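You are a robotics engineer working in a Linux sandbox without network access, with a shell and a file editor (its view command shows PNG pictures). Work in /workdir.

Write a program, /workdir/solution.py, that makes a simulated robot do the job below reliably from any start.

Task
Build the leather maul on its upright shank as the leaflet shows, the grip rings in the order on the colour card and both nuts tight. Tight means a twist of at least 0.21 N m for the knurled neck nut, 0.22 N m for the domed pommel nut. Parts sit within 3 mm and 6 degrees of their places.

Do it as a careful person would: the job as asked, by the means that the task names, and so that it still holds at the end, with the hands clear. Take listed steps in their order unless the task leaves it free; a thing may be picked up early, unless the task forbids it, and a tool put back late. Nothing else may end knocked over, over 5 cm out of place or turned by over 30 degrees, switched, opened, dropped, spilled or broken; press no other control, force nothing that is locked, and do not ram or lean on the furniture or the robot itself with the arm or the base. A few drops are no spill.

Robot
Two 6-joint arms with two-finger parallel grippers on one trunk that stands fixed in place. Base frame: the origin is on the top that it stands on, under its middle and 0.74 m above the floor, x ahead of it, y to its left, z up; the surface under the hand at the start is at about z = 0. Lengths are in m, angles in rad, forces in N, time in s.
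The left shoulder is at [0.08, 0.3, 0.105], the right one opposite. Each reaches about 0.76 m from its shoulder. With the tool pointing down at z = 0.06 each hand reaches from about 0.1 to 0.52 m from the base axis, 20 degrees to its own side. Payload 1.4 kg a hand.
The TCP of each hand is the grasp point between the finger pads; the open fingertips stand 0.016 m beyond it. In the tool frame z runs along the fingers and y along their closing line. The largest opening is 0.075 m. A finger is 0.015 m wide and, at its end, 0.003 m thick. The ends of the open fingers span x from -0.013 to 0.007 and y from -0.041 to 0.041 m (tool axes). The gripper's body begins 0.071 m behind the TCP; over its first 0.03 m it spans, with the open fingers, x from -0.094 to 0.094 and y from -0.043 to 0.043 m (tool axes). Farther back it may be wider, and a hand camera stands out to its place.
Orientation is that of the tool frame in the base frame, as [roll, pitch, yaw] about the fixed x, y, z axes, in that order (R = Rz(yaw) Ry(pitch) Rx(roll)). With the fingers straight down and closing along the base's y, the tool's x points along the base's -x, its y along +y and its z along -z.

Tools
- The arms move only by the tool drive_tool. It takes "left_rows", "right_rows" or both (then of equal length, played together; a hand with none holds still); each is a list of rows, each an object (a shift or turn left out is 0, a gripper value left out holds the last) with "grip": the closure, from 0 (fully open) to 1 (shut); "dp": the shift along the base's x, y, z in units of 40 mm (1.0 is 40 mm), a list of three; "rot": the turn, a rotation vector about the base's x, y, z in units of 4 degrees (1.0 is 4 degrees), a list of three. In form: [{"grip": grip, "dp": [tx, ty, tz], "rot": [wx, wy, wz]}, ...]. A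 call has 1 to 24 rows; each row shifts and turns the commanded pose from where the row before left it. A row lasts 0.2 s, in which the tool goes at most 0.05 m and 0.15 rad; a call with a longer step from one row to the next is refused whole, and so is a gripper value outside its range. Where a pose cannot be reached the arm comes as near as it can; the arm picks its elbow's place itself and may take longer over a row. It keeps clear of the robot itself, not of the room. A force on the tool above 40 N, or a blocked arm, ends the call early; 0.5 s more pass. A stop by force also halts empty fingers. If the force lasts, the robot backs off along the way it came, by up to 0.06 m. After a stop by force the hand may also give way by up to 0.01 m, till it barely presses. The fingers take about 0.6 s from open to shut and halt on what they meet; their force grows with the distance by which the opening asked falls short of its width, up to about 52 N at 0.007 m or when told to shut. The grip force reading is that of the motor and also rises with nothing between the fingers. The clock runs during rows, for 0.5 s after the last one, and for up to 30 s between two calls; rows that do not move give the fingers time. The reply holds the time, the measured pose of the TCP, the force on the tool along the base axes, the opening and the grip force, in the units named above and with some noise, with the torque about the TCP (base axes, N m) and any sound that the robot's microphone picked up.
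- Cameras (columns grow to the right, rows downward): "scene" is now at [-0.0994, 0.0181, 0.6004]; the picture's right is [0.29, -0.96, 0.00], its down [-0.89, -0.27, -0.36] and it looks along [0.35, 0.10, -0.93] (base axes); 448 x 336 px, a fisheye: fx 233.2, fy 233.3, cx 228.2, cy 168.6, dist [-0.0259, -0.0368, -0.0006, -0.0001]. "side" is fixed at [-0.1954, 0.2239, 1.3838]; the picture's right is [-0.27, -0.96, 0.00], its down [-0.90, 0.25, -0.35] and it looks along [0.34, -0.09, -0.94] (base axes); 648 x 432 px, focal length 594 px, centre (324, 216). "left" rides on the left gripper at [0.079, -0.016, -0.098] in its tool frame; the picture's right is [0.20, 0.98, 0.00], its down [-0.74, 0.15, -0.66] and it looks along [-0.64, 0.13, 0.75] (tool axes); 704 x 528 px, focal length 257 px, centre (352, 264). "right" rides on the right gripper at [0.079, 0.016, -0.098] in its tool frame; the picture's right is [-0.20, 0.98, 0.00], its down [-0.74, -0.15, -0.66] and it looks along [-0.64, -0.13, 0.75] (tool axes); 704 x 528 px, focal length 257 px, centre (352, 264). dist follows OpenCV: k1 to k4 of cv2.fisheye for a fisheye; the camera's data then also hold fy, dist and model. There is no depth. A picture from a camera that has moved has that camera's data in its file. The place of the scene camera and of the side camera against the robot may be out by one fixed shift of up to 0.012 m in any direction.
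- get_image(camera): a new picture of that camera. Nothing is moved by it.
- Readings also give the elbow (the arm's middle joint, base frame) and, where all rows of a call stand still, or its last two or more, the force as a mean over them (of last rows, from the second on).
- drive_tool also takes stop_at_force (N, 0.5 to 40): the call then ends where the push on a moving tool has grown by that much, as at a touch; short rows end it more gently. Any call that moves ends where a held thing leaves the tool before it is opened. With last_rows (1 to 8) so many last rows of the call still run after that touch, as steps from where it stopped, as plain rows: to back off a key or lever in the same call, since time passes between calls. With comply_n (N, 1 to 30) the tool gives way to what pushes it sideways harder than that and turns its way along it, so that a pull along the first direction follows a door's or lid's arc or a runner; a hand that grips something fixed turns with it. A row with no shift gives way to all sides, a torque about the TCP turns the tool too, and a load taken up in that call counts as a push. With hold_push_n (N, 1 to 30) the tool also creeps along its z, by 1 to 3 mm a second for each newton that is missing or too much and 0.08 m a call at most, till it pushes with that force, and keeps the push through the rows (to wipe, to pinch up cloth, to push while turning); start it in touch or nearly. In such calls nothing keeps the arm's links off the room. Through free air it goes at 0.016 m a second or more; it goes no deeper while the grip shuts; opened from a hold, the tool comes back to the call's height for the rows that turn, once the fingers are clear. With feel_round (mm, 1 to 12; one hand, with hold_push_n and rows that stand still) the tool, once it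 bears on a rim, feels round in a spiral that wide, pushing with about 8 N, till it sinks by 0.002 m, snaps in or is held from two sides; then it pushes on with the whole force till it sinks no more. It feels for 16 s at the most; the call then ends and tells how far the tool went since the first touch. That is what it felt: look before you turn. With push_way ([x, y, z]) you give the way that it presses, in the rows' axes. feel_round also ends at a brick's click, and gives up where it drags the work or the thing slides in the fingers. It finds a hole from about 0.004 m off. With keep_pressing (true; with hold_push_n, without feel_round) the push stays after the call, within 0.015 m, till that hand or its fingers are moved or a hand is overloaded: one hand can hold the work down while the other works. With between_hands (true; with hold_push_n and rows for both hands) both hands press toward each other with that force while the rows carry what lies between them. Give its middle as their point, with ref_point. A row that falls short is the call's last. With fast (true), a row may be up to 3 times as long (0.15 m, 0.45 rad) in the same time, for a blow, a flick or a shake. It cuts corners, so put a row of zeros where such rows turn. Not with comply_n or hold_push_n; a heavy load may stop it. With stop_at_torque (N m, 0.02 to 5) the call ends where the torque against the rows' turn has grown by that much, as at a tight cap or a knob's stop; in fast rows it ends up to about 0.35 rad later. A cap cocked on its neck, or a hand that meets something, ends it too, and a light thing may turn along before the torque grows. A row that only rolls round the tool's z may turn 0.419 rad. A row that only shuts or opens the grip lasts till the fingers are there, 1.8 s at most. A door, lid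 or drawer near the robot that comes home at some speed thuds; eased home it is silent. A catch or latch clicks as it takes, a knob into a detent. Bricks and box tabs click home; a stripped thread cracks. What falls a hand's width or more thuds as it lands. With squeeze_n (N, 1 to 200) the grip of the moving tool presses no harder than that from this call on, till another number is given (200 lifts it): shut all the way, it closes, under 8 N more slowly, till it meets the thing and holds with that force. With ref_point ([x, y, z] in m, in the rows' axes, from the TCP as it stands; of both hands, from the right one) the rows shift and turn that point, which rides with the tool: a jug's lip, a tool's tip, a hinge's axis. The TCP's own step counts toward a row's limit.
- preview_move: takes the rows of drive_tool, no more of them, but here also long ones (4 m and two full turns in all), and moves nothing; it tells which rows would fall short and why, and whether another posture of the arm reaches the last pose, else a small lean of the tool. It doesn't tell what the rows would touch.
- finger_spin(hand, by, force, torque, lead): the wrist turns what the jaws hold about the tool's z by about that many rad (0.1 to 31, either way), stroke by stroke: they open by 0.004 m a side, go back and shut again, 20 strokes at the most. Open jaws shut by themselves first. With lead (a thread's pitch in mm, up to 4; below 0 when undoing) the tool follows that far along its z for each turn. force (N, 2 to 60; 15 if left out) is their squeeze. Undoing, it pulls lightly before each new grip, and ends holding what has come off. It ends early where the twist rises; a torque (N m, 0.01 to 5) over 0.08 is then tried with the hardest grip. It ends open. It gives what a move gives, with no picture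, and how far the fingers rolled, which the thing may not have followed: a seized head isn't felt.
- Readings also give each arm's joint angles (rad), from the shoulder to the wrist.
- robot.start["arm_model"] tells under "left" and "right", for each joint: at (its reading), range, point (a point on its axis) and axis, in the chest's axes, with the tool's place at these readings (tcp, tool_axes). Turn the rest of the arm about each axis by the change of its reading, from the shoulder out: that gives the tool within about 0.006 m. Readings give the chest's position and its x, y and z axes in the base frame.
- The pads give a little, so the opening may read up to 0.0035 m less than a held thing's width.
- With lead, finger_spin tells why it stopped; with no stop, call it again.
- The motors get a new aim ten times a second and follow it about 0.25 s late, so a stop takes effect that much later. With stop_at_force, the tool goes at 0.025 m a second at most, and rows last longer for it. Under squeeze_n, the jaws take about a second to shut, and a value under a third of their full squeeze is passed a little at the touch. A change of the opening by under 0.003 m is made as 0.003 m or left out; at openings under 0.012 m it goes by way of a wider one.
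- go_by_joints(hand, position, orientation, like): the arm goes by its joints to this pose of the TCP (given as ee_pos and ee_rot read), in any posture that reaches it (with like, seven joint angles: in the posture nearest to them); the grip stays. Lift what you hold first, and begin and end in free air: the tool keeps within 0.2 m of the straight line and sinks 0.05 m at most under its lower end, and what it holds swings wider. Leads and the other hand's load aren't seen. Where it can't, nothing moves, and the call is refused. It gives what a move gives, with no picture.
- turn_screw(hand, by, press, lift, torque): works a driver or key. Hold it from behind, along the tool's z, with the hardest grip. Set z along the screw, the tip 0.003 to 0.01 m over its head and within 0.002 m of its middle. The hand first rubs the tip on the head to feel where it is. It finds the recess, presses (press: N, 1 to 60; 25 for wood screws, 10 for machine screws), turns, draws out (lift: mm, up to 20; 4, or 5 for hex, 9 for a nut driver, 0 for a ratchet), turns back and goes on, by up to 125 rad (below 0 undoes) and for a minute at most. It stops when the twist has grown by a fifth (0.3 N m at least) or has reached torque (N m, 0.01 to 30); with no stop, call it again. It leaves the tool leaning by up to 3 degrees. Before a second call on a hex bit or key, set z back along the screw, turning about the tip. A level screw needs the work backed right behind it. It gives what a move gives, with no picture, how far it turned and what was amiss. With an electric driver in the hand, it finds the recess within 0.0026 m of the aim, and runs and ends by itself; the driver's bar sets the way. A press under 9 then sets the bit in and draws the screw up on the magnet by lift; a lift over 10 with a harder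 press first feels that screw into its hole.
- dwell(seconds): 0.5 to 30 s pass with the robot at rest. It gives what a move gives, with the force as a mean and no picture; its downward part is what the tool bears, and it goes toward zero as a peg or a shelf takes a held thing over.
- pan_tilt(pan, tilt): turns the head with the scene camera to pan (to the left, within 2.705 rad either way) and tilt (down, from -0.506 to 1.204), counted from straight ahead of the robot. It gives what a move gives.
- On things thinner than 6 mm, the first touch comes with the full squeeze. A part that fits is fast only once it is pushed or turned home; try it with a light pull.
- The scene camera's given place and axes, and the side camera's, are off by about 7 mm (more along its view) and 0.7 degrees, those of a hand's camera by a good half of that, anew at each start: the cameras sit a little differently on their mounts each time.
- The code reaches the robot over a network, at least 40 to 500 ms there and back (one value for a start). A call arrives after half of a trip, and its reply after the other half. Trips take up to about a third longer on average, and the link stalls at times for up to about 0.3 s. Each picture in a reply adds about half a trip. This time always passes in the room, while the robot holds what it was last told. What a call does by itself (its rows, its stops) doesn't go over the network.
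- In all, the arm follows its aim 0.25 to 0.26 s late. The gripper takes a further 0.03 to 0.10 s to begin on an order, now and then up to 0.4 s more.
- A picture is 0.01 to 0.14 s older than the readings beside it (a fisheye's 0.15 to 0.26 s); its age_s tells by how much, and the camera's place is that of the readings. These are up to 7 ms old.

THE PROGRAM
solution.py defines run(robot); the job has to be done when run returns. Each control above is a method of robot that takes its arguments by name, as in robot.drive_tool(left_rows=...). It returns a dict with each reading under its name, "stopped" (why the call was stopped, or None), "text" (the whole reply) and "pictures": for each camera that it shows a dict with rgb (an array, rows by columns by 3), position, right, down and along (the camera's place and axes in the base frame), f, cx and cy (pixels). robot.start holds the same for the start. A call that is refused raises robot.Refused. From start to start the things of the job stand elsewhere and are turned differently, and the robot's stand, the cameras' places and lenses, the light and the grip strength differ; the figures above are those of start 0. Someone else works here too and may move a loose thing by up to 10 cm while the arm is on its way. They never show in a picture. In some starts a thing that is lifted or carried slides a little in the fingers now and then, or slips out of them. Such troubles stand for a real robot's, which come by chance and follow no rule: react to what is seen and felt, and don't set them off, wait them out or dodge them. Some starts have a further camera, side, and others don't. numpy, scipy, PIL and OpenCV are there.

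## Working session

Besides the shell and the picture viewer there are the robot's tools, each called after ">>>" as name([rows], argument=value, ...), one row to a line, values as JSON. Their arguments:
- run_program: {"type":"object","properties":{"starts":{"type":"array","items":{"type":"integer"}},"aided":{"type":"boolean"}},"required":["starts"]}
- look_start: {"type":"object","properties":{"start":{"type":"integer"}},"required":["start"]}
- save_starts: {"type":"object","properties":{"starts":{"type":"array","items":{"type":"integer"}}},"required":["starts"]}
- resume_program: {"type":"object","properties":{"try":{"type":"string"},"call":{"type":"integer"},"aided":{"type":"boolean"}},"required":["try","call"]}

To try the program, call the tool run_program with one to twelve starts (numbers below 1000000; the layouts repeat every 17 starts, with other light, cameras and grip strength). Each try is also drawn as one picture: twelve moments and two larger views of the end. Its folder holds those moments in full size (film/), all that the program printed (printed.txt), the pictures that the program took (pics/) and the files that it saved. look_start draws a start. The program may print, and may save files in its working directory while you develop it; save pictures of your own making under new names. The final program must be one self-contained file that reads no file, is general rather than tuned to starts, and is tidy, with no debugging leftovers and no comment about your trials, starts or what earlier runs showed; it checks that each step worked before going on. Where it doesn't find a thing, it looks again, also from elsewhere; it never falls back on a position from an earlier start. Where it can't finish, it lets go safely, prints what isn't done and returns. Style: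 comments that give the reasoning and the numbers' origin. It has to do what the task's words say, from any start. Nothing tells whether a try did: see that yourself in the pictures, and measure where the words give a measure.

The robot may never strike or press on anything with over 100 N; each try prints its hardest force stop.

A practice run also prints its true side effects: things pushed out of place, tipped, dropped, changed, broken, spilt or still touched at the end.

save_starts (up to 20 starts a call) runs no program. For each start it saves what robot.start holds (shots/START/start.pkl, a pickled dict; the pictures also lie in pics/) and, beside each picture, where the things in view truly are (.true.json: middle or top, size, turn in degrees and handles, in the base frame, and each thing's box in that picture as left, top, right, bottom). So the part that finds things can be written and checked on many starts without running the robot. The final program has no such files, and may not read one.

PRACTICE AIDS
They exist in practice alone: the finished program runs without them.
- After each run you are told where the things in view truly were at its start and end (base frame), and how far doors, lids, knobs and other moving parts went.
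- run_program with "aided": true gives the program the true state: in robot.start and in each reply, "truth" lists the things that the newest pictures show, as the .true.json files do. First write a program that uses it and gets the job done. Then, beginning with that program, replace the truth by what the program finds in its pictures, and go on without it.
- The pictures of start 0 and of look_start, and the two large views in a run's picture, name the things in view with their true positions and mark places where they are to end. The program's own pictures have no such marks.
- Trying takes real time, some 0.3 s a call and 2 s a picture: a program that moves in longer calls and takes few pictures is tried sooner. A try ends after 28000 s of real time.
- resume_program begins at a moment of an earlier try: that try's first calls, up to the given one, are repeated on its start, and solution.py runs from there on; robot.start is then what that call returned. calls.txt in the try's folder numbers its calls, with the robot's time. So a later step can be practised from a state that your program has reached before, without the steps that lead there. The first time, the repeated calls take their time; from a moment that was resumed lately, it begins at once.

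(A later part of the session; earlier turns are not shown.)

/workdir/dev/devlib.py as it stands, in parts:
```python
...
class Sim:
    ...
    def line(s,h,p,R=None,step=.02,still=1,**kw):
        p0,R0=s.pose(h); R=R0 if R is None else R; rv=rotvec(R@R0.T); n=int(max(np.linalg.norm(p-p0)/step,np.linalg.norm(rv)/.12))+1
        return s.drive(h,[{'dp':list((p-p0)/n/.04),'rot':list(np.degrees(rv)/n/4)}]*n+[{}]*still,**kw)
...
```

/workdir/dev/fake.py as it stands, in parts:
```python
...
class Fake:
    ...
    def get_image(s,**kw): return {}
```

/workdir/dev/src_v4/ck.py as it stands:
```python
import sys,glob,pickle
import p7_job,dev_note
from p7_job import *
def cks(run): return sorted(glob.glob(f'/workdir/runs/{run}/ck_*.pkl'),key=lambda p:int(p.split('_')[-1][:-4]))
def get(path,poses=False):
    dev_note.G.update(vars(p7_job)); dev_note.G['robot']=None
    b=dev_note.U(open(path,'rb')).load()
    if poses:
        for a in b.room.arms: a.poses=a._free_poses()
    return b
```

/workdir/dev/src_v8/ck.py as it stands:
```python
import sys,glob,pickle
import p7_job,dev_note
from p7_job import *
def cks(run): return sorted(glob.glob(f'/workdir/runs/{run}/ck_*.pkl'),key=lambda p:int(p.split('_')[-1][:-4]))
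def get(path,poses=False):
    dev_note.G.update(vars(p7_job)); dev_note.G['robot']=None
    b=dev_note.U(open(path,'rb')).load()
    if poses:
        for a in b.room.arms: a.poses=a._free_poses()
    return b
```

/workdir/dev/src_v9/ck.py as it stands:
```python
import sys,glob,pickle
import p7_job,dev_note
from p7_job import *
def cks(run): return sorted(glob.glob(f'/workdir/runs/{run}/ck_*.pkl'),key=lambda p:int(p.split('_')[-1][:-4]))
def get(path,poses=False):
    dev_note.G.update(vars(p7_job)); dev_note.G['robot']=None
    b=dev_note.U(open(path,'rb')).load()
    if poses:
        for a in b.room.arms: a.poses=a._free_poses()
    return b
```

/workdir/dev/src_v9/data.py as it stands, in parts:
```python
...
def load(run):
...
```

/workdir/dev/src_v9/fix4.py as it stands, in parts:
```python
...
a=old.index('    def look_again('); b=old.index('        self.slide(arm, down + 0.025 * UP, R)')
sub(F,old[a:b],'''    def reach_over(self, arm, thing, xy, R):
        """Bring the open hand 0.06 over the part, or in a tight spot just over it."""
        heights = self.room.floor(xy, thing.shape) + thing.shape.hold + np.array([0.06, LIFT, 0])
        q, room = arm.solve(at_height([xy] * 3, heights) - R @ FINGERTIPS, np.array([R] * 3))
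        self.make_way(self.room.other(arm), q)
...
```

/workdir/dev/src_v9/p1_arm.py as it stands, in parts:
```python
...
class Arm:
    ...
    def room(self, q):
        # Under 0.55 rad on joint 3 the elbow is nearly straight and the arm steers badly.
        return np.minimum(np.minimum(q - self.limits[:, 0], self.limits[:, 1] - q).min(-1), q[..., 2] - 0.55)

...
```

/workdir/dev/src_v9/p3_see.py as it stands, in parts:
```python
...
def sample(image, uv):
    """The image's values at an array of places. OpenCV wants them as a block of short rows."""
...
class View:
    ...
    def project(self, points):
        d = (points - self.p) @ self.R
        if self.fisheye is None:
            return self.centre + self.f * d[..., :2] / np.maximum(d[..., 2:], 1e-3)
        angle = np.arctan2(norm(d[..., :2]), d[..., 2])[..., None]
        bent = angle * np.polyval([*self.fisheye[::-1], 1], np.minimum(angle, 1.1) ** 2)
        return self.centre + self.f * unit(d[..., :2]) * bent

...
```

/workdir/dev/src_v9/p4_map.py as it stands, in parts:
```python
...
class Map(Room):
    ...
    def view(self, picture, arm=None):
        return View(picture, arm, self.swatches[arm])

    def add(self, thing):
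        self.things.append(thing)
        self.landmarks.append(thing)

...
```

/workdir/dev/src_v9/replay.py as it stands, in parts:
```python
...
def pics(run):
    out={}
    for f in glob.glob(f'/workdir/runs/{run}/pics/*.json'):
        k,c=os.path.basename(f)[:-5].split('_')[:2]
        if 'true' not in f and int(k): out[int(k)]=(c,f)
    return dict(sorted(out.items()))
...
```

```bash
cd /workdir/runs; sed -n 48,130p 057_start263/calls.txt | awk '{printf "%s:%s:%s  ", $1,$2,substr($4,1,3)}'; echo; python3 - <<'E'
import json,glob,os,numpy as np
P={}
for f in glob.glob('057_start263/pics/*.json'):
    if 'true' in f: continue
    k,c=os.path.basename(f)[:-5].split('_')[:2]; P[int(k)]=(c,json.load(open(f)))
for k in sorted(P):
    if 60<k<185: print(k,P[k][0],np.round(P[k][1]['position'],2),np.round(P[k][1]['along'],2))
E
sed -n 1,26p 058_start263/notes.txt | cut -c1-150
```

```text
48:107.3:dri  49:113.7:dri  50:113.9:get  51:119.0:dri  52:120.3:pan  53:121.5:dwe  54:121.7:get  55:126.9:dri  56:127.1:get  57:130.9:dri  58:133.6:dri  59:133.8:get  60:137.4:dri  61:140.0:dri  62:140.9:dri  63:143.2:dri  64:144.1:dri  65:145.3:pan  66:146.5:dwe  67:146.7:get  68:152.0:dri  69:152.1:get  70:158.1:dri  71:159.4:dri  72:159.6:get  73:164.0:dri  74:168.8:dri  75:169.0:get  76:174.2:dri  77:176.6:dri  78:179.1:dri  79:179.2:get  80:182.5:dri  81:184.2:dri  82:184.4:get  83:188.8:dri  84:191.2:dri  85:192.0:dri  86:194.1:dri  87:195.0:dri  88:196.2:pan  89:197.4:dwe  90:197.6:get  91:202.8:dri  92:202.9:get  93:208.9:dri  94:211.2:dri  95:211.4:get  96:215.6:dri  97:221.2:dri  98:221.4:get  99:227.4:dri  100:231.2:dri  101:231.4:get  102:235.1:dri  103:235.3:get  104:240.1:dri  105:244.3:dri  106:244.5:get  107:249.0:dri  108:252.6:dri  109:255.2:dri  110:255.4:get  111:258.4:dri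  112:263.9:dri  113:266.4:dri  114:266.6:get  115:272.4:dri  116:275.9:dri  117:277.1:pan  118:278.3:dwe  119:278.5:get  120:280.9:pan  121:282.0:dwe  122:282.2:get  123:284.9:pan  124:286.0:dwe  125:286.2:get  126:292.5:dri  127:295.2:dri  128:295.4:get  129:301.4:dri  130:304.1:dri  
62 right [ 0.27 -0.47  0.19] [ 0.92 -0.02 -0.38]
66 left [0.17 0.02 0.17] [0.97 0.21 0.12]
71 scene [-0.09 -0.    0.61] [ 0.45  0.   -0.89]
73 right [ 0.28 -0.39  0.23] [-0.35 -0.85 -0.39]
77 right [ 0.15 -0.12  0.24] [ 0.79 -0.31 -0.52]
86 scene [-0.09 -0.    0.61] [ 0.45  0.   -0.89]
88 right [ 0.28 -0.38  0.23] [-0.35 -0.85 -0.39]
92 right [ 0.28 -0.54  0.2 ] [ 0.77  0.2  -0.61]
96 left [0.15 0.09 0.23] [ 0.85 -0.38 -0.37]
101 right [ 0.18 -0.07  0.23] [ 0.76 -0.54 -0.35]
104 right [ 0.03 -0.11  0.21] [ 0.77  0.08 -0.64]
113 scene [-0.09 -0.    0.61] [ 0.45  0.   -0.89]
115 right [ 0.33 -0.39  0.23] [-0.37 -0.89 -0.26]
119 right [ 0.08 -0.27  0.24] [ 0.77  0.49 -0.41]
123 left [ 0.23 -0.    0.21] [ 0.92  0.18 -0.34]
126 right [ 0.31 -0.47  0.24] [ 0.88 -0.12 -0.45]
129 right [ 0.18 -0.37  0.22] [ 0.53  0.36 -0.76]
132 left [0.2  0.07 0.24] [ 0.63  0.21 -0.75]
137 right [ 0.32 -0.05  0.22] [ 0.8  -0.54 -0.28]
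142 right [ 0.22 -0.14  0.2 ] [-0.79  0.53 -0.3 ]
148 scene [-0.09 -0.    0.61] [ 0.45  0.   -0.89]
151 scene [-0.1   0.04  0.61] [ 0.37  0.26 -0.89]
154 scene [-0.1  -0.04  0.61] [ 0.37 -0.26 -0.89]
157 left [ 0.15 -0.02  0.28] [-0.31 -0.93 -0.19]
162 right [ 0.22 -0.4   0.22] [-0.51 -0.5  -0.7 ]
166 right [ 0.27 -0.47  0.19] [ 0.92 -0.03 -0.39]
170 left [0.14 0.05 0.23] [ 0.51 -0.67 -0.54]
175 right [ 0.3  -0.44  0.24] [ 0.95 -0.31  0.04]
177 right [ 0.34 -0.4   0.25] [ 0.95 -0.24 -0.19]
180 left [0.22 0.3  0.25] [ 0.31 -0.68 -0.66]
[14s #9] fixtures [(np.float64(0.85), array([ 0.32, -0.18]), 0), (np.float64(0.71), array([0.45, 0.08]), 12), (np.float64(0.68), array([ 0.59, -0.42])
[22s #11] scan left 18
[27s #14] scan left 18
[34s #17] scan left 18
[38s #19] scan left 18
[41s #21] scan left 18
[44s #23] scan left 18
[50s #25] scan left 18
[50s #25] finger score 0.999 [-1.83  2.31  2.46] [-0.19  0.41  0.01]
[58s #28] scan right 19
[61s #30] scan right 19
[70s #33] scan right 19
[78s #37] scan right 19
[86s #40] scan right 19
[95s #44] scan right 20
[104s #47] scan right 20
[104s #47] finger score 0.993 [-7.53 -1.63  1.89] [ 0.07  0.3  -0.06]
[108s #48] refined [ 6.67 -7.  ] 0.0 [ 326.67 -187.  ]
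[108s #48] refined [10.67  5.67] 1.528 [464.67  85.67]
[108s #48] refined [ 11.   -10.33] 0.364 [ 597.   -434.33]
[108s #48] fingers [2, 2]
[114s #50] card 0.604 0.102 [[-0.95 -1.42 -1.61] [-0.24 -0.47 -0.9 ] [-1.81 -0.62 -0.5 ] [-0.97 -1.44 -1.64] [-0.17 -1.12 -1.71] [-0.94 -1.4  -1.6 ] [
[114s #50] checkpoint 0
[114s #50] assigned [0. 0. 6. 1. 1. 1. 2. 1. 7. 1. 1. 5. 2. 0.]
[114s #50] plan 0 head [0.34 0.13] 0.979 right
[141s #62] take head right 56 55 off [-0.48  0.69 -0.8 ] map [ 0.12 -0.19]
```

View /workdir/runs/057_start263/film.png

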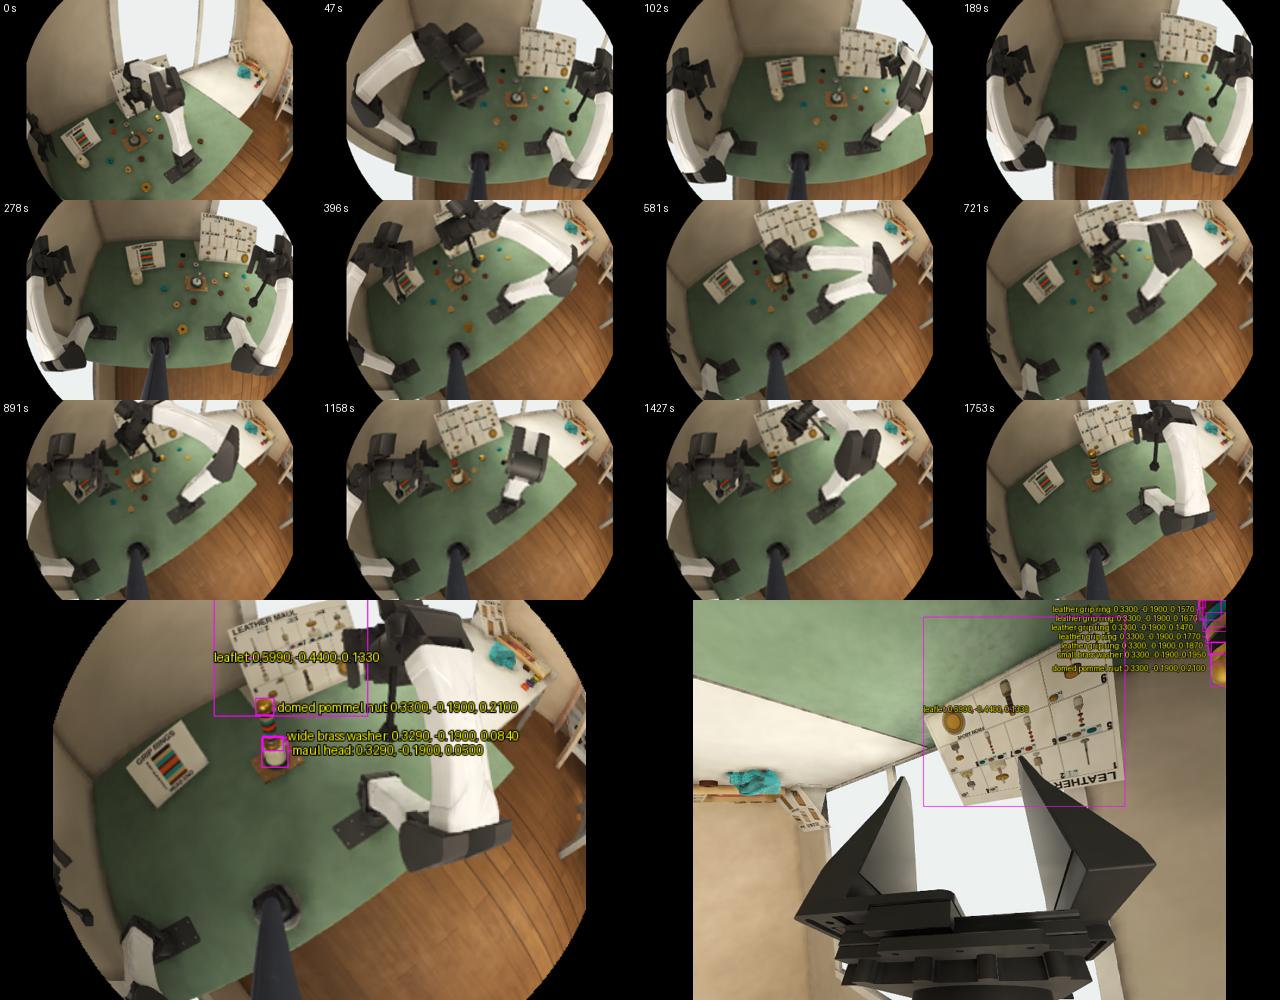

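```bash
cd /workdir; cp solution.py /tmp/keep.py; cat > solution.py <<'E'
import numpy as np
def run(robot):
    print(robot.start['text'])
    robot.pan_tilt(pan=0.9,tilt=0.8); robot.dwell(seconds=0.5)
    for c in ('scene','left','right'): robot.get_image(camera=c)
    print(robot.dwell(seconds=0.5)['text'])
E
```

```text
(no output)
```

>>> resume_program(try="057_start263", call=61)

```text
start 263: the program ran to its end; ended at 145 s after 6 calls; force stops 0; side effects: none; picture: runs/059_start263/film.png
truly, at the start (base frame, m): maul head middle [0.347, 0.121, 0.03], turned 58.0 degrees; wide brass washer middle [0.083, -0.099, 0.004], turned 16.0 degrees; leather grip ring middle [0.115, -0.471, 0.005], turned -175.0 degrees; leather grip ring middle [0.203, -0.077, 0.005], turned -100.0 degrees; leather grip ring middle [0.398, -0.526, 0.005], turned -161.0 degrees; leather grip ring middle [0.22, -0.163, 0.005], turned 14.0 degrees; leather grip ring middle [0.458, -0.116, 0.005], turned 98.0 degrees; leather grip ring middle [0.272, -0.322, 0.005], turned 104.0 degrees; leather grip ring middle [0.295, -0.018, 0.005], turned -15.0 degrees; leather grip ring middle [0.343, -0.297, 0.005], turned -129.0 degrees; leather grip ring middle [0.539, -0.137, 0.005], turned 167.0 degrees; small brass washer middle [0.308, -0.521, 0.004], turned -162.0 degrees; knurled neck nut middle [0.456, -0.205, 0.007], turned -53.0 degrees; domed pommel nut middle [0.392, -0.387, 0.011], turned 69.0 degrees; maul shank middle [0.33, -0.19, 0.11], turned -90.0 degrees; colour card middle [0.472, 0.081, 0.068], turned -78.0 degrees
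truly, at the end (base frame, m): maul head middle [0.347, 0.121, 0.03], turned 58.0 degrees; wide brass washer middle [0.083, -0.099, 0.004], turned 16.0 degrees; leather grip ring middle [0.115, -0.471, 0.005], turned -175.0 degrees; leather grip ring middle [0.203, -0.077, 0.005], turned -100.0 degrees; leather grip ring middle [0.398, -0.526, 0.005], turned -161.0 degrees; leather grip ring middle [0.22, -0.163, 0.005], turned 14.0 degrees; leather grip ring middle [0.458, -0.116, 0.005], turned 98.0 degrees; leather grip ring middle [0.272, -0.322, 0.005], turned 104.0 degrees; leather grip ring middle [0.295, -0.018, 0.005], turned -15.0 degrees; leather grip ring middle [0.343, -0.297, 0.005], turned -129.0 degrees; leather grip ring middle [0.539, -0.137, 0.005], turned 167.0 degrees; small brass washer middle [0.308, -0.521, 0.004], turned -162.0 degrees; knurled neck nut middle [0.456, -0.205, 0.007], turned -53.0 degrees; domed pommel nut middle [0.392, -0.387, 0.011], turned 69.0 degrees; maul shank middle [0.33, -0.19, 0.11], turned -90.0 degrees; colour card middle [0.472, 0.081, 0.068], turned -78.0 degrees
clock: 140.0
left_ee_pos: [0.2516, 0.2374, 0.2205]
left_ee_rot: [-3.124, 0.576, 3.028]
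left_force: [1.2, -0.2, 0.0]
left_wrist_torque: [-0.01, 0.02, 0.01]
left_finger_gap: 0.075
left_gripper_force: 0.1
left_joint angles: [0.37, -0.539, 0.0, 1.878, 1.237, 1.693, 0.216]
left_elbow: [-0.048, 0.3421, 0.332]
right_ee_pos: [0.1987, -0.3593, 0.2689]
right_ee_rot: [-3.122, 0.761, 2.7]
right_force: [0.2, -0.7, -0.6]
right_wrist_torque: [-0.04, 0.01, -0.05]
right_finger_gap: 0.075
right_gripper_force: 0.0
right_joint angles: [-0.312, -0.759, 0.0, 1.792, 1.354, 1.679, 0.094]
right_elbow: [-0.094, -0.2498, 0.296]
left joints allow a turn about the tool's z of: [2.618, -1.92]
the left forearm leant on something, up to 23 N
chest position: [-0.0002, -0.0, 0.1049]
chest axes: [[1.0, 0.0, 0.0], [0.0, 1.0, 0.0], [0.0, 0.0, 1.0]]
head pan, tilt: [0.0, 1.1]
stops so far: 1
stopped in row 9 (left hand): the arm was blocked; the commanded pose is now the measured one
clock: 144.9
left_ee_pos: [0.2516, 0.2374, 0.2205]
left_ee_rot: [-3.124, 0.576, 3.028]
left_force: [0.4, -0.9, 0.8]
left_mean force: [0.02, 0.2, -0.18]
left_wrist_torque: [0.04, 0.01, 0.0]
left_finger_gap: 0.075
left_gripper_force: 0.0
left_joint angles: [0.37, -0.539, 0.0, 1.878, 1.237, 1.693, 0.216]
left_elbow: [-0.048, 0.3421, 0.332]
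right_ee_pos: [0.1987, -0.3593, 0.2689]
right_ee_rot: [-3.122, 0.761, 2.7]
right_force: [-0.9, 0.2, 0.5]
right_mean force: [-0.05, 0.0, 0.17]
right_wrist_torque: [0.01, -0.03, 0.0]
right_finger_gap: 0.075
right_gripper_force: 0.2
right_joint angles: [-0.312, -0.759, 0.0, 1.792, 1.354, 1.679, 0.094]
right_elbow: [-0.094, -0.2498, 0.296]
chest position: [-0.0002, -0.0, 0.1049]
chest axes: [[1.0, 0.0, 0.0], [0.0, 1.0, 0.0], [0.0, 0.0, 1.0]]
head pan, tilt: [0.902, 0.799]
stops so far: 1
```

```bash
cd /workdir; ls runs/059_start263/pics; python3 - <<'E'
import cv2,glob,numpy as np
fs=sorted(glob.glob('/workdir/runs/059_start263/pics/*.png'))
ims=[cv2.resize(cv2.imread(f),(800,600),interpolation=cv2.INTER_CUBIC) for f in fs[-4:]]
while len(ims)<4: ims.append(ims[0]*0)
cv2.imwrite('view/a.png',np.vstack([np.hstack(ims[:2]),np.hstack(ims[2:])])); print(fs[-4:])
E
```

```text
085_scene.json
085_scene.png
086_left.json
086_left.png
087_right.json
087_right.png
['/workdir/runs/059_start263/pics/085_scene.png', '/workdir/runs/059_start263/pics/086_left.png', '/workdir/runs/059_start263/pics/087_right.png']
```

View /workdir/view/a.png

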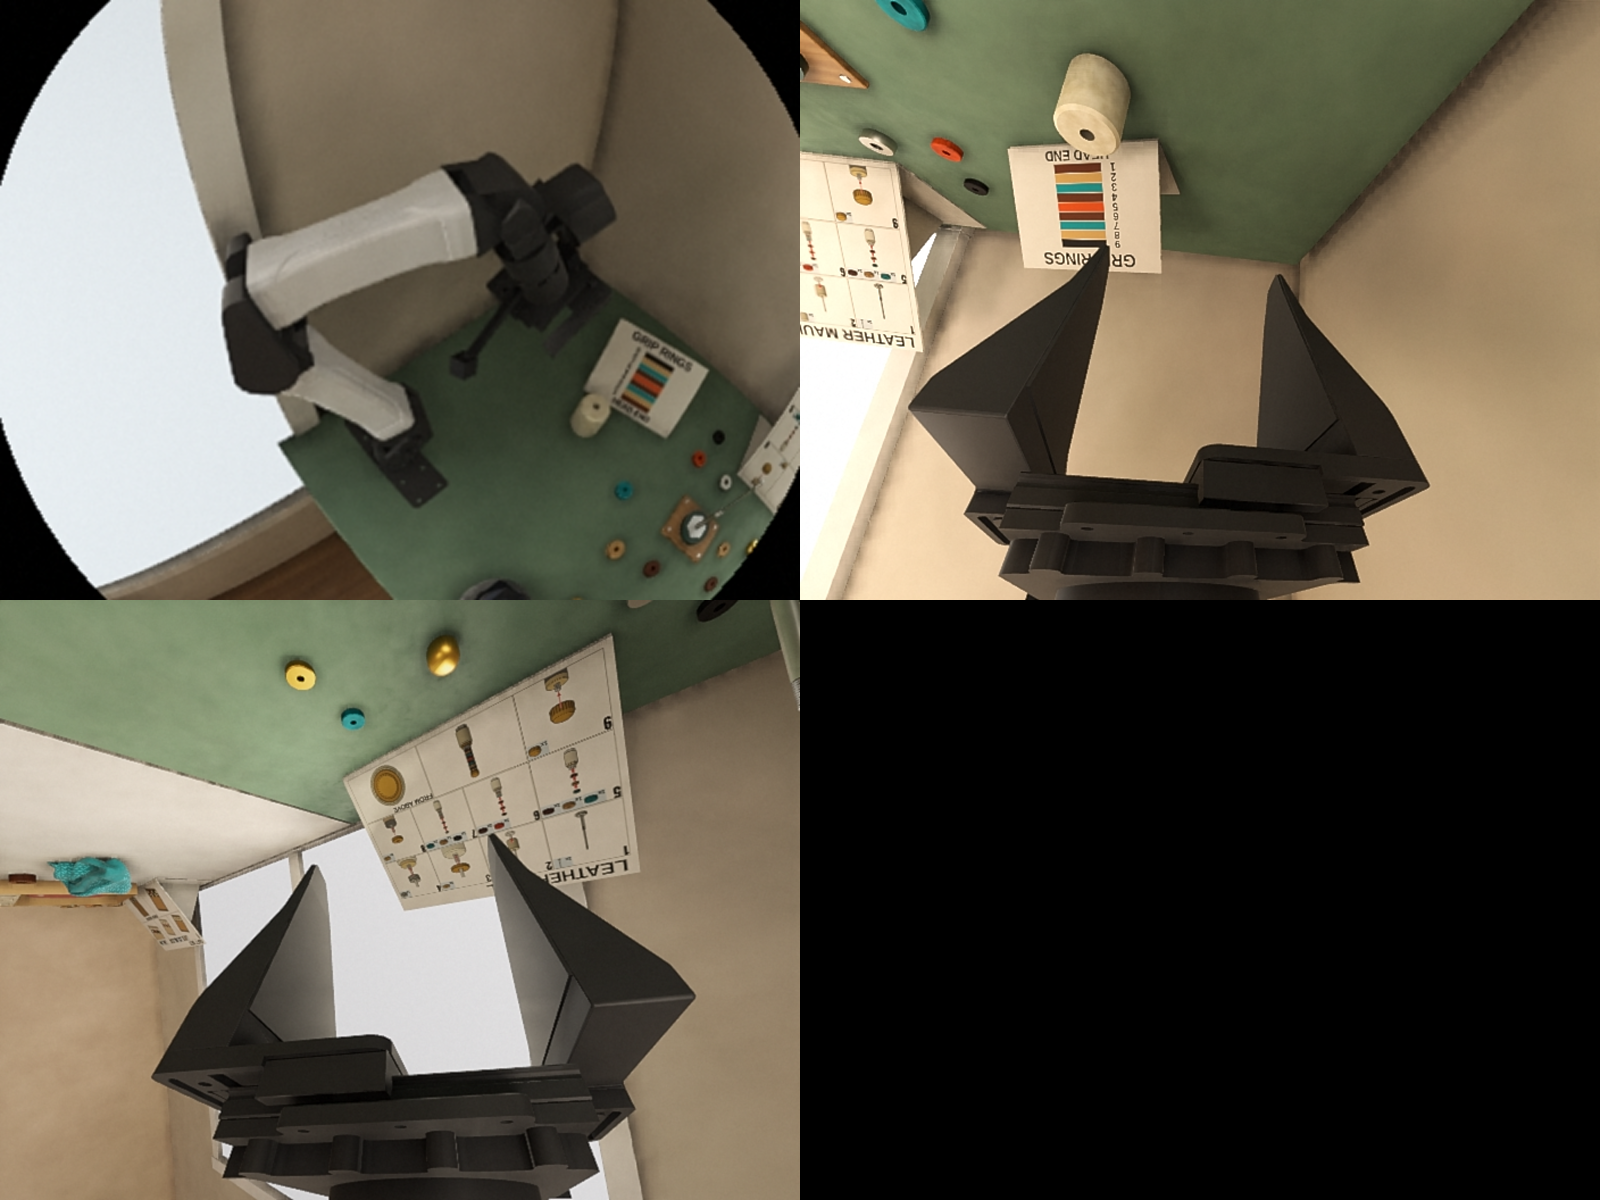

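```bash
cd /workdir; cp /tmp/keep.py solution.py; grep -h "leant\|lean" runs/05[568]*/notes.txt | cut -c1-160 | head; echo; grep -h "   !" runs/05[568]*/notes.txt | sed 's/^[^!]*!//; s/[0-9.]\+/N/g' | sort | uniq -c | sort -rn | cut -c1-200 | head; ls shots | head -50 | tr '\n' ' '; ls shots/3 shots/3/pics
```

```text
      2  drive_tool stopped in row N (right hand): the held thing left the tool; the commanded pose is now the measured one
      1  drive_tool stopped in row N (right hand): the force on the tool passed its limit at N N (the readings are from after the stop); the commanded pose is now the measured one
      1  drive_tool heard: thud stopped in row N (left hand): the held thing left the tool; the commanded pose is now the measured one
0 1 10 11 12 13 14 15 16 187 188 194 2 3 4 5 6 7 8 9 shots/3:
pics
start.pkl

shots/3/pics:
000_left.json
000_left.png
000_left.true.json
000_right.json
000_right.png
000_right.true.json
000_scene.json
000_scene.png
000_scene.true.json
000_side.json
000_side.png
000_side.true.json
```

```bash
cd /workdir/src; export OMP_NUM_THREADS=1; cat > t68.py <<'E'
from ck import *
from replay import pics, load
import os,cv2
tiles=[];seen=set()
for run in sorted(os.listdir('../runs')):
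    if not run.startswith(('055','056','058')) or not cks(run): continue
    lay=int(run.split('start')[1])%17
    if lay in seen: continue
    seen.add(lay)
    b=get(cks(run)[0]); room=b.room
    f=[f for k,(c,f) in pics(run).items() if c=='scene'][0]; p=load(f); v=room.view(p)
    X,Y=np.meshgrid(np.linspace(1.0,-0.3,260),np.linspace(1.0,-1.0,400),indexing='ij')
    im=sample(p['rgb'],v.project(np.dstack([X,Y,0*X]))).copy()
    for y in (-.6,-.3,0,.3,.45,.6): cv2.line(im,(int((1-y)*200),200),(int((1-y)*200),260),(255,0,0),1)
    cv2.putText(im,f'{lay}: {run[9:]} {np.round(room.plate.xy,2)}',(5,15),0,.5,(255,255,0),1)
    tiles.append((lay,im))
tiles=[t for _,t in sorted(tiles,key=lambda t:t[0])]
while len(tiles)%4: tiles.append(tiles[0]*0)
cv2.imwrite('/workdir/view/a.png',np.vstack([np.hstack(tiles[i:i+4]) for i in range(0,len(tiles),4)])[...,::-1]); print('ok',len(seen))
E
python3 t68.py
```

```text
ok 17
```

```bash
cd /workdir/src; ls; cat t68.py; ls -la ../view/a.png
```

```text
__pycache__
build.py
calls.py
chk.py
chk1.py
ck.py
collect.py
crops.py
data.py
dev_note.py
drops.py
dry.py
dumps.py
e1.py
e2.py
fcases.py
fix1.py
fix10.py
fix11.py
fix12.py
fix13.py
fix14.py
fix15.py
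fix16.py
fix17.py
fix18.py
fix2.py
fix3.py
fix4.py
fix5.py
fix6.py
fix7.py
fix8.py
fix9.py
g4.py
g5.py
g6.py
guard.py
guard2.py
guard3.py
moved.py
p0_head.txt
p1_arm.py
p2_room.py
p3_see.py
p4_map.py
p5_move.py
p6_look.py
p7_job.py
replay.py
resume.py
sub.py
t1.py
t10.py
t11.py
t12.py
t13.py
t14.py
t15.py
t16.py
t17.py
t18.py
t19.py
t2.py
t20.py
t21.py
t22.py
t23.py
t24.py
t25.py
t26.py
t27.py
t27b.py
t28.py
t29.py
t3.py
t30.py
t31.py
t32.py
t33.py
t34.py
t35.py
t36.py
t37.py
t38.py
t39.py
t4.py
t40.py
t41.py
t42.py
t43.py
t44.py
t45.py
t46.py
t47.py
t48.py
t49.py
t5.py
t50.py
t51.py
t52.py
t53.py
t54.py
t55.py
t56.py
t57.py
t58.py
t59.py
t6.py
t60.py
t61.py
t62.py
t63.py
t64.py
t65.py
t66.py
t67.py
t68.py
t7.py
t8.py
t9.py
takes.py
tr.py
unused.py
from ck import *
from replay import pics, load
import os,cv2
tiles=[];seen=set()
for run in sorted(os.listdir('../runs')):
    if not run.startswith(('055','056','058')) or not cks(run): continue
    lay=int(run.split('start')[1])%17
    if lay in seen: continue
    seen.add(lay)
    b=get(cks(run)[0]); room=b.room
    f=[f for k,(c,f) in pics(run).items() if c=='scene'][0]; p=load(f); v=room.view(p)
    X,Y=np.meshgrid(np.linspace(1.0,-0.3,260),np.linspace(1.0,-1.0,400),indexing='ij')
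    im=sample(p['rgb'],v.project(np.dstack([X,Y,0*X]))).copy()
    for y in (-.6,-.3,0,.3,.45,.6): cv2.line(im,(int((1-y)*200),200),(int((1-y)*200),260),(255,0,0),1)
    cv2.putText(im,f'{lay}: {run[9:]} {np.round(room.plate.xy,2)}',(5,15),0,.5,(255,255,0),1)
    tiles.append((lay,im))
tiles=[t for _,t in sorted(tiles,key=lambda t:t[0])]
while len(tiles)%4: tiles.append(tiles[0]*0)
cv2.imwrite('/workdir/view/a.png',np.vstack([np.hstack(tiles[i:i+4]) for i in range(0,len(tiles),4)])[...,::-1]); print('ok',len(seen))
-rw-r--r-- 1 agent agent 2686579 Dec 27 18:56 ../view/a.png
```

View /workdir/view/a.png

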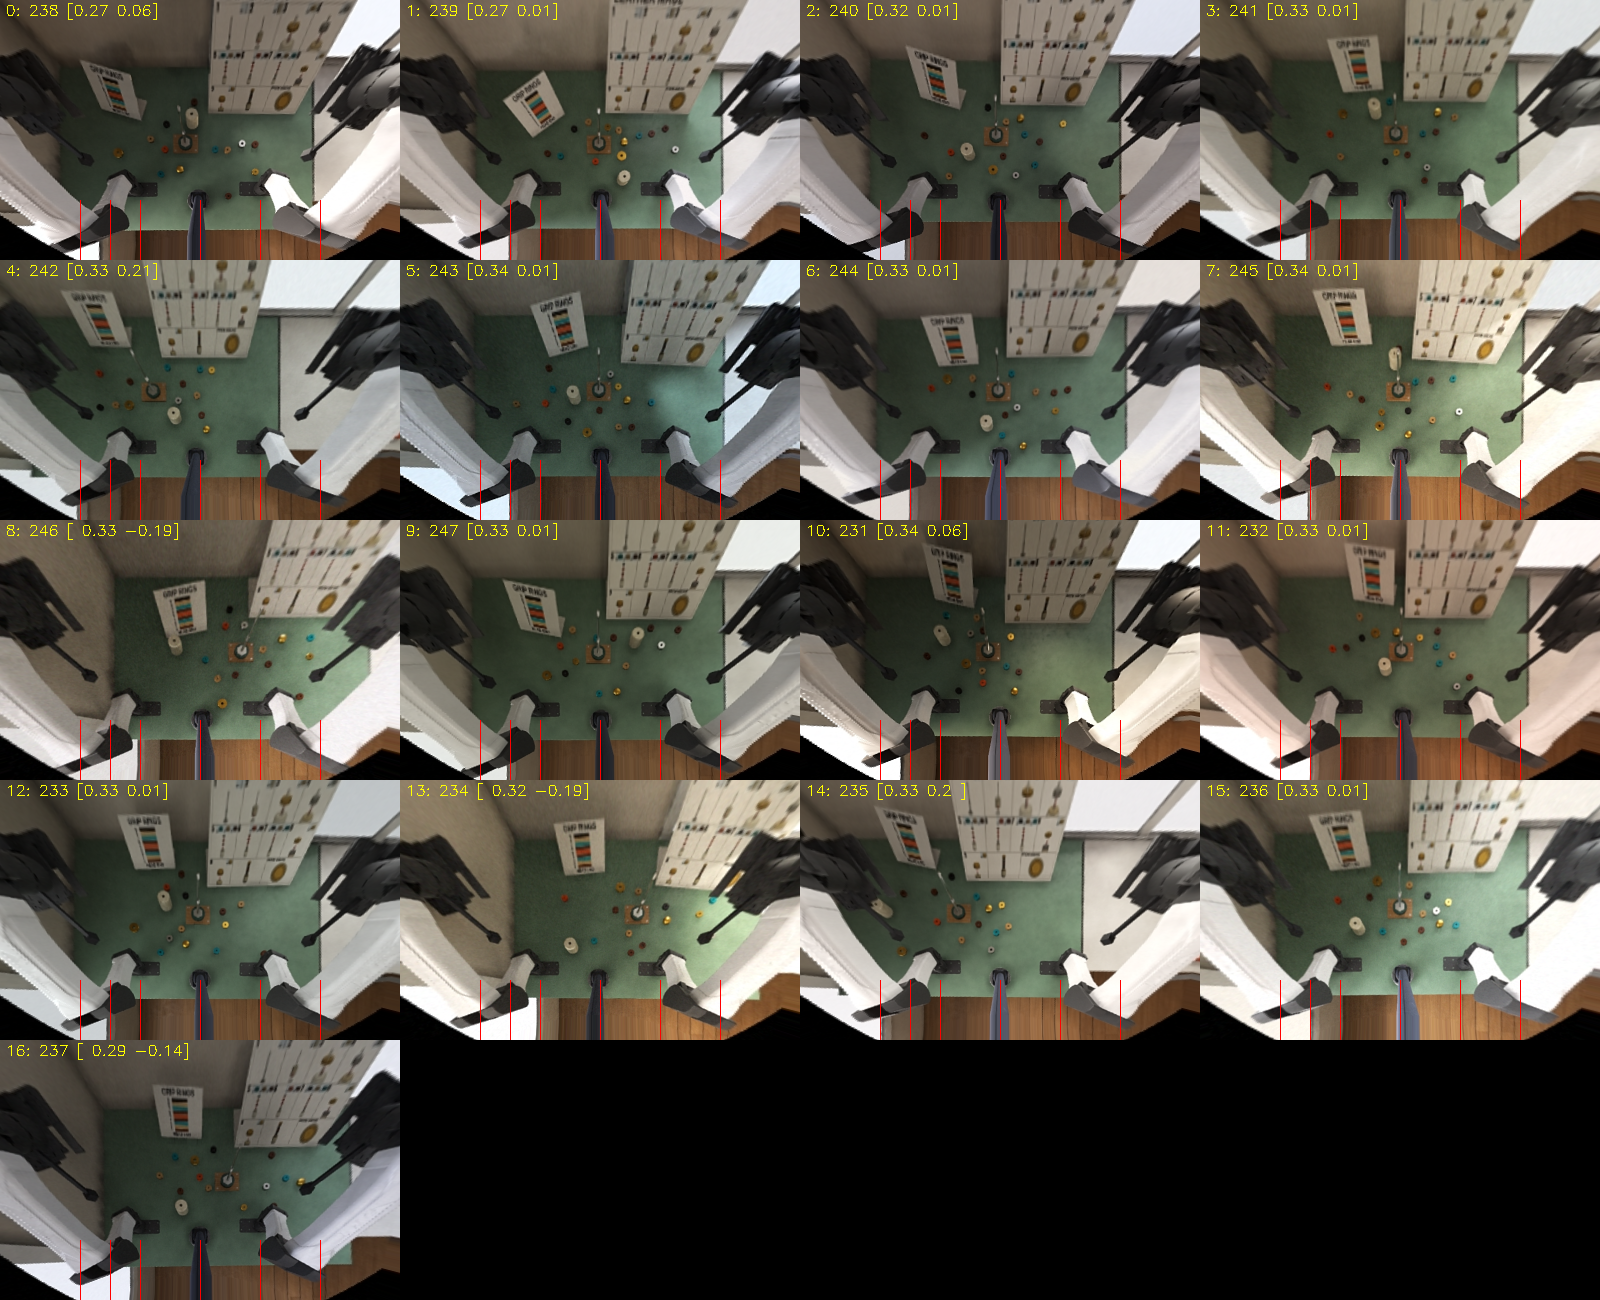

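```bash
cd /workdir; ls runs | tr '\n' ' '; echo; ls runs/*263*/ runs/*263*/film | head -60; ls shots | tr '\n' ' '; cat runs/*263*/printed.txt | cut -c1-200 | head -30
```

```text
048_start199 048_start200 048_start201 048_start202 048_start203 048_start204 049_start205 049_start206 049_start207 049_start208 049_start209 049_start218 050_start210 050_start211 050_start212 050_start213 050_start214 050_start215 055_start231 055_start232 055_start233 055_start234 055_start235 055_start236 055_start237 055_start238 055_start239 055_start240 055_start241 055_start242 056_start243 056_start244 056_start245 056_start246 056_start247 056_start248 056_start249 056_start250 056_start251 056_start252 056_start253 056_start254 057_start255 057_start256 057_start257 057_start258 057_start259 057_start260 057_start261 057_start262 057_start263 057_start264 057_start265 057_start266 058_start256 058_start263 059_start263 
runs/057_start263/:
calls.txt
film
film.png
pics
printed.txt
solution.py

runs/057_start263/film:
00_0s.png
01_47s.png
02_102s.png
03_189s.png
04_278s.png
05_396s.png
06_581s.png
07_721s.png
08_891s.png
09_1158s.png
10_1427s.png
11_1753s.png

runs/058_start263/:
calls.txt
ck_130.pkl
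ck_131.pkl
ck_166.pkl
ck_330.pkl
ck_363.pkl
ck_364.pkl
ck_395.pkl
ck_396.pkl
ck_428.pkl
ck_429.pkl
ck_463.pkl
ck_464.pkl
ck_496.pkl
ck_497.pkl
ck_50.pkl
ck_530.pkl
ck_531.pkl
ck_561.pkl
ck_562.pkl
ck_590.pkl
ck_591.pkl
ck_625.pkl
ck_626.pkl
ck_652.pkl
ck_653.pkl
ck_681.pkl
ck_686.pkl
ck_98.pkl
ck_99.pkl
dumps.pkl
film
film.png
log.pkl
notes.txt
pics
printed.txt
0 1 10 11 12 13 14 15 16 187 188 194 2 3 4 5 6 7 8 9 Trying again: the left arm was stopped on its way (stopped in row 9 (left hand): the arm was blocked; the commanded pose is now the measured one).
Trying again: the left arm was stopped on its way (stopped in row 8 (left hand): the arm was blocked; the commanded pose is now the measured one).
end [1515.2, 852] 88 854
clock: 140.0
left_ee_pos: [0.2516, 0.2374, 0.2205]
left_ee_rot: [-3.124, 0.576, 3.028]
left_force: [1.2, -0.2, 0.0]
left_wrist_torque: [-0.01, 0.02, 0.01]
left_finger_gap: 0.075
left_gripper_force: 0.1
left_joint angles: [0.37, -0.539, 0.0, 1.878, 1.237, 1.693, 0.216]
left_elbow: [-0.048, 0.3421, 0.332]
right_ee_pos: [0.1987, -0.3593, 0.2689]
right_ee_rot: [-3.122, 0.761, 2.7]
right_force: [0.2, -0.7, -0.6]
right_wrist_torque: [-0.04, 0.01, -0.05]
right_finger_gap: 0.075
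right_gripper_force: 0.0
right_joint angles: [-0.312, -0.759, 0.0, 1.792, 1.354, 1.679, 0.094]
right_elbow: [-0.094, -0.2498, 0.296]
left joints allow a turn about the tool's z of: [2.618, -1.92]
the left forearm leant on something, up to 23 N
chest position: [-0.0002, -0.0, 0.1049]
chest axes: [[1.0, 0.0, 0.0], [0.0, 1.0, 0.0], [0.0, 0.0, 1.0]]
head pan, tilt: [0.0, 1.1]
stops so far: 1
stopped in row 9 (left hand): the arm was blocked; the commanded pose is now the measured one
clock: 144.9
left_ee_pos: [0.2516, 0.2374, 0.2205]
left_ee_rot: [-3.124, 0.576, 3.028]
```

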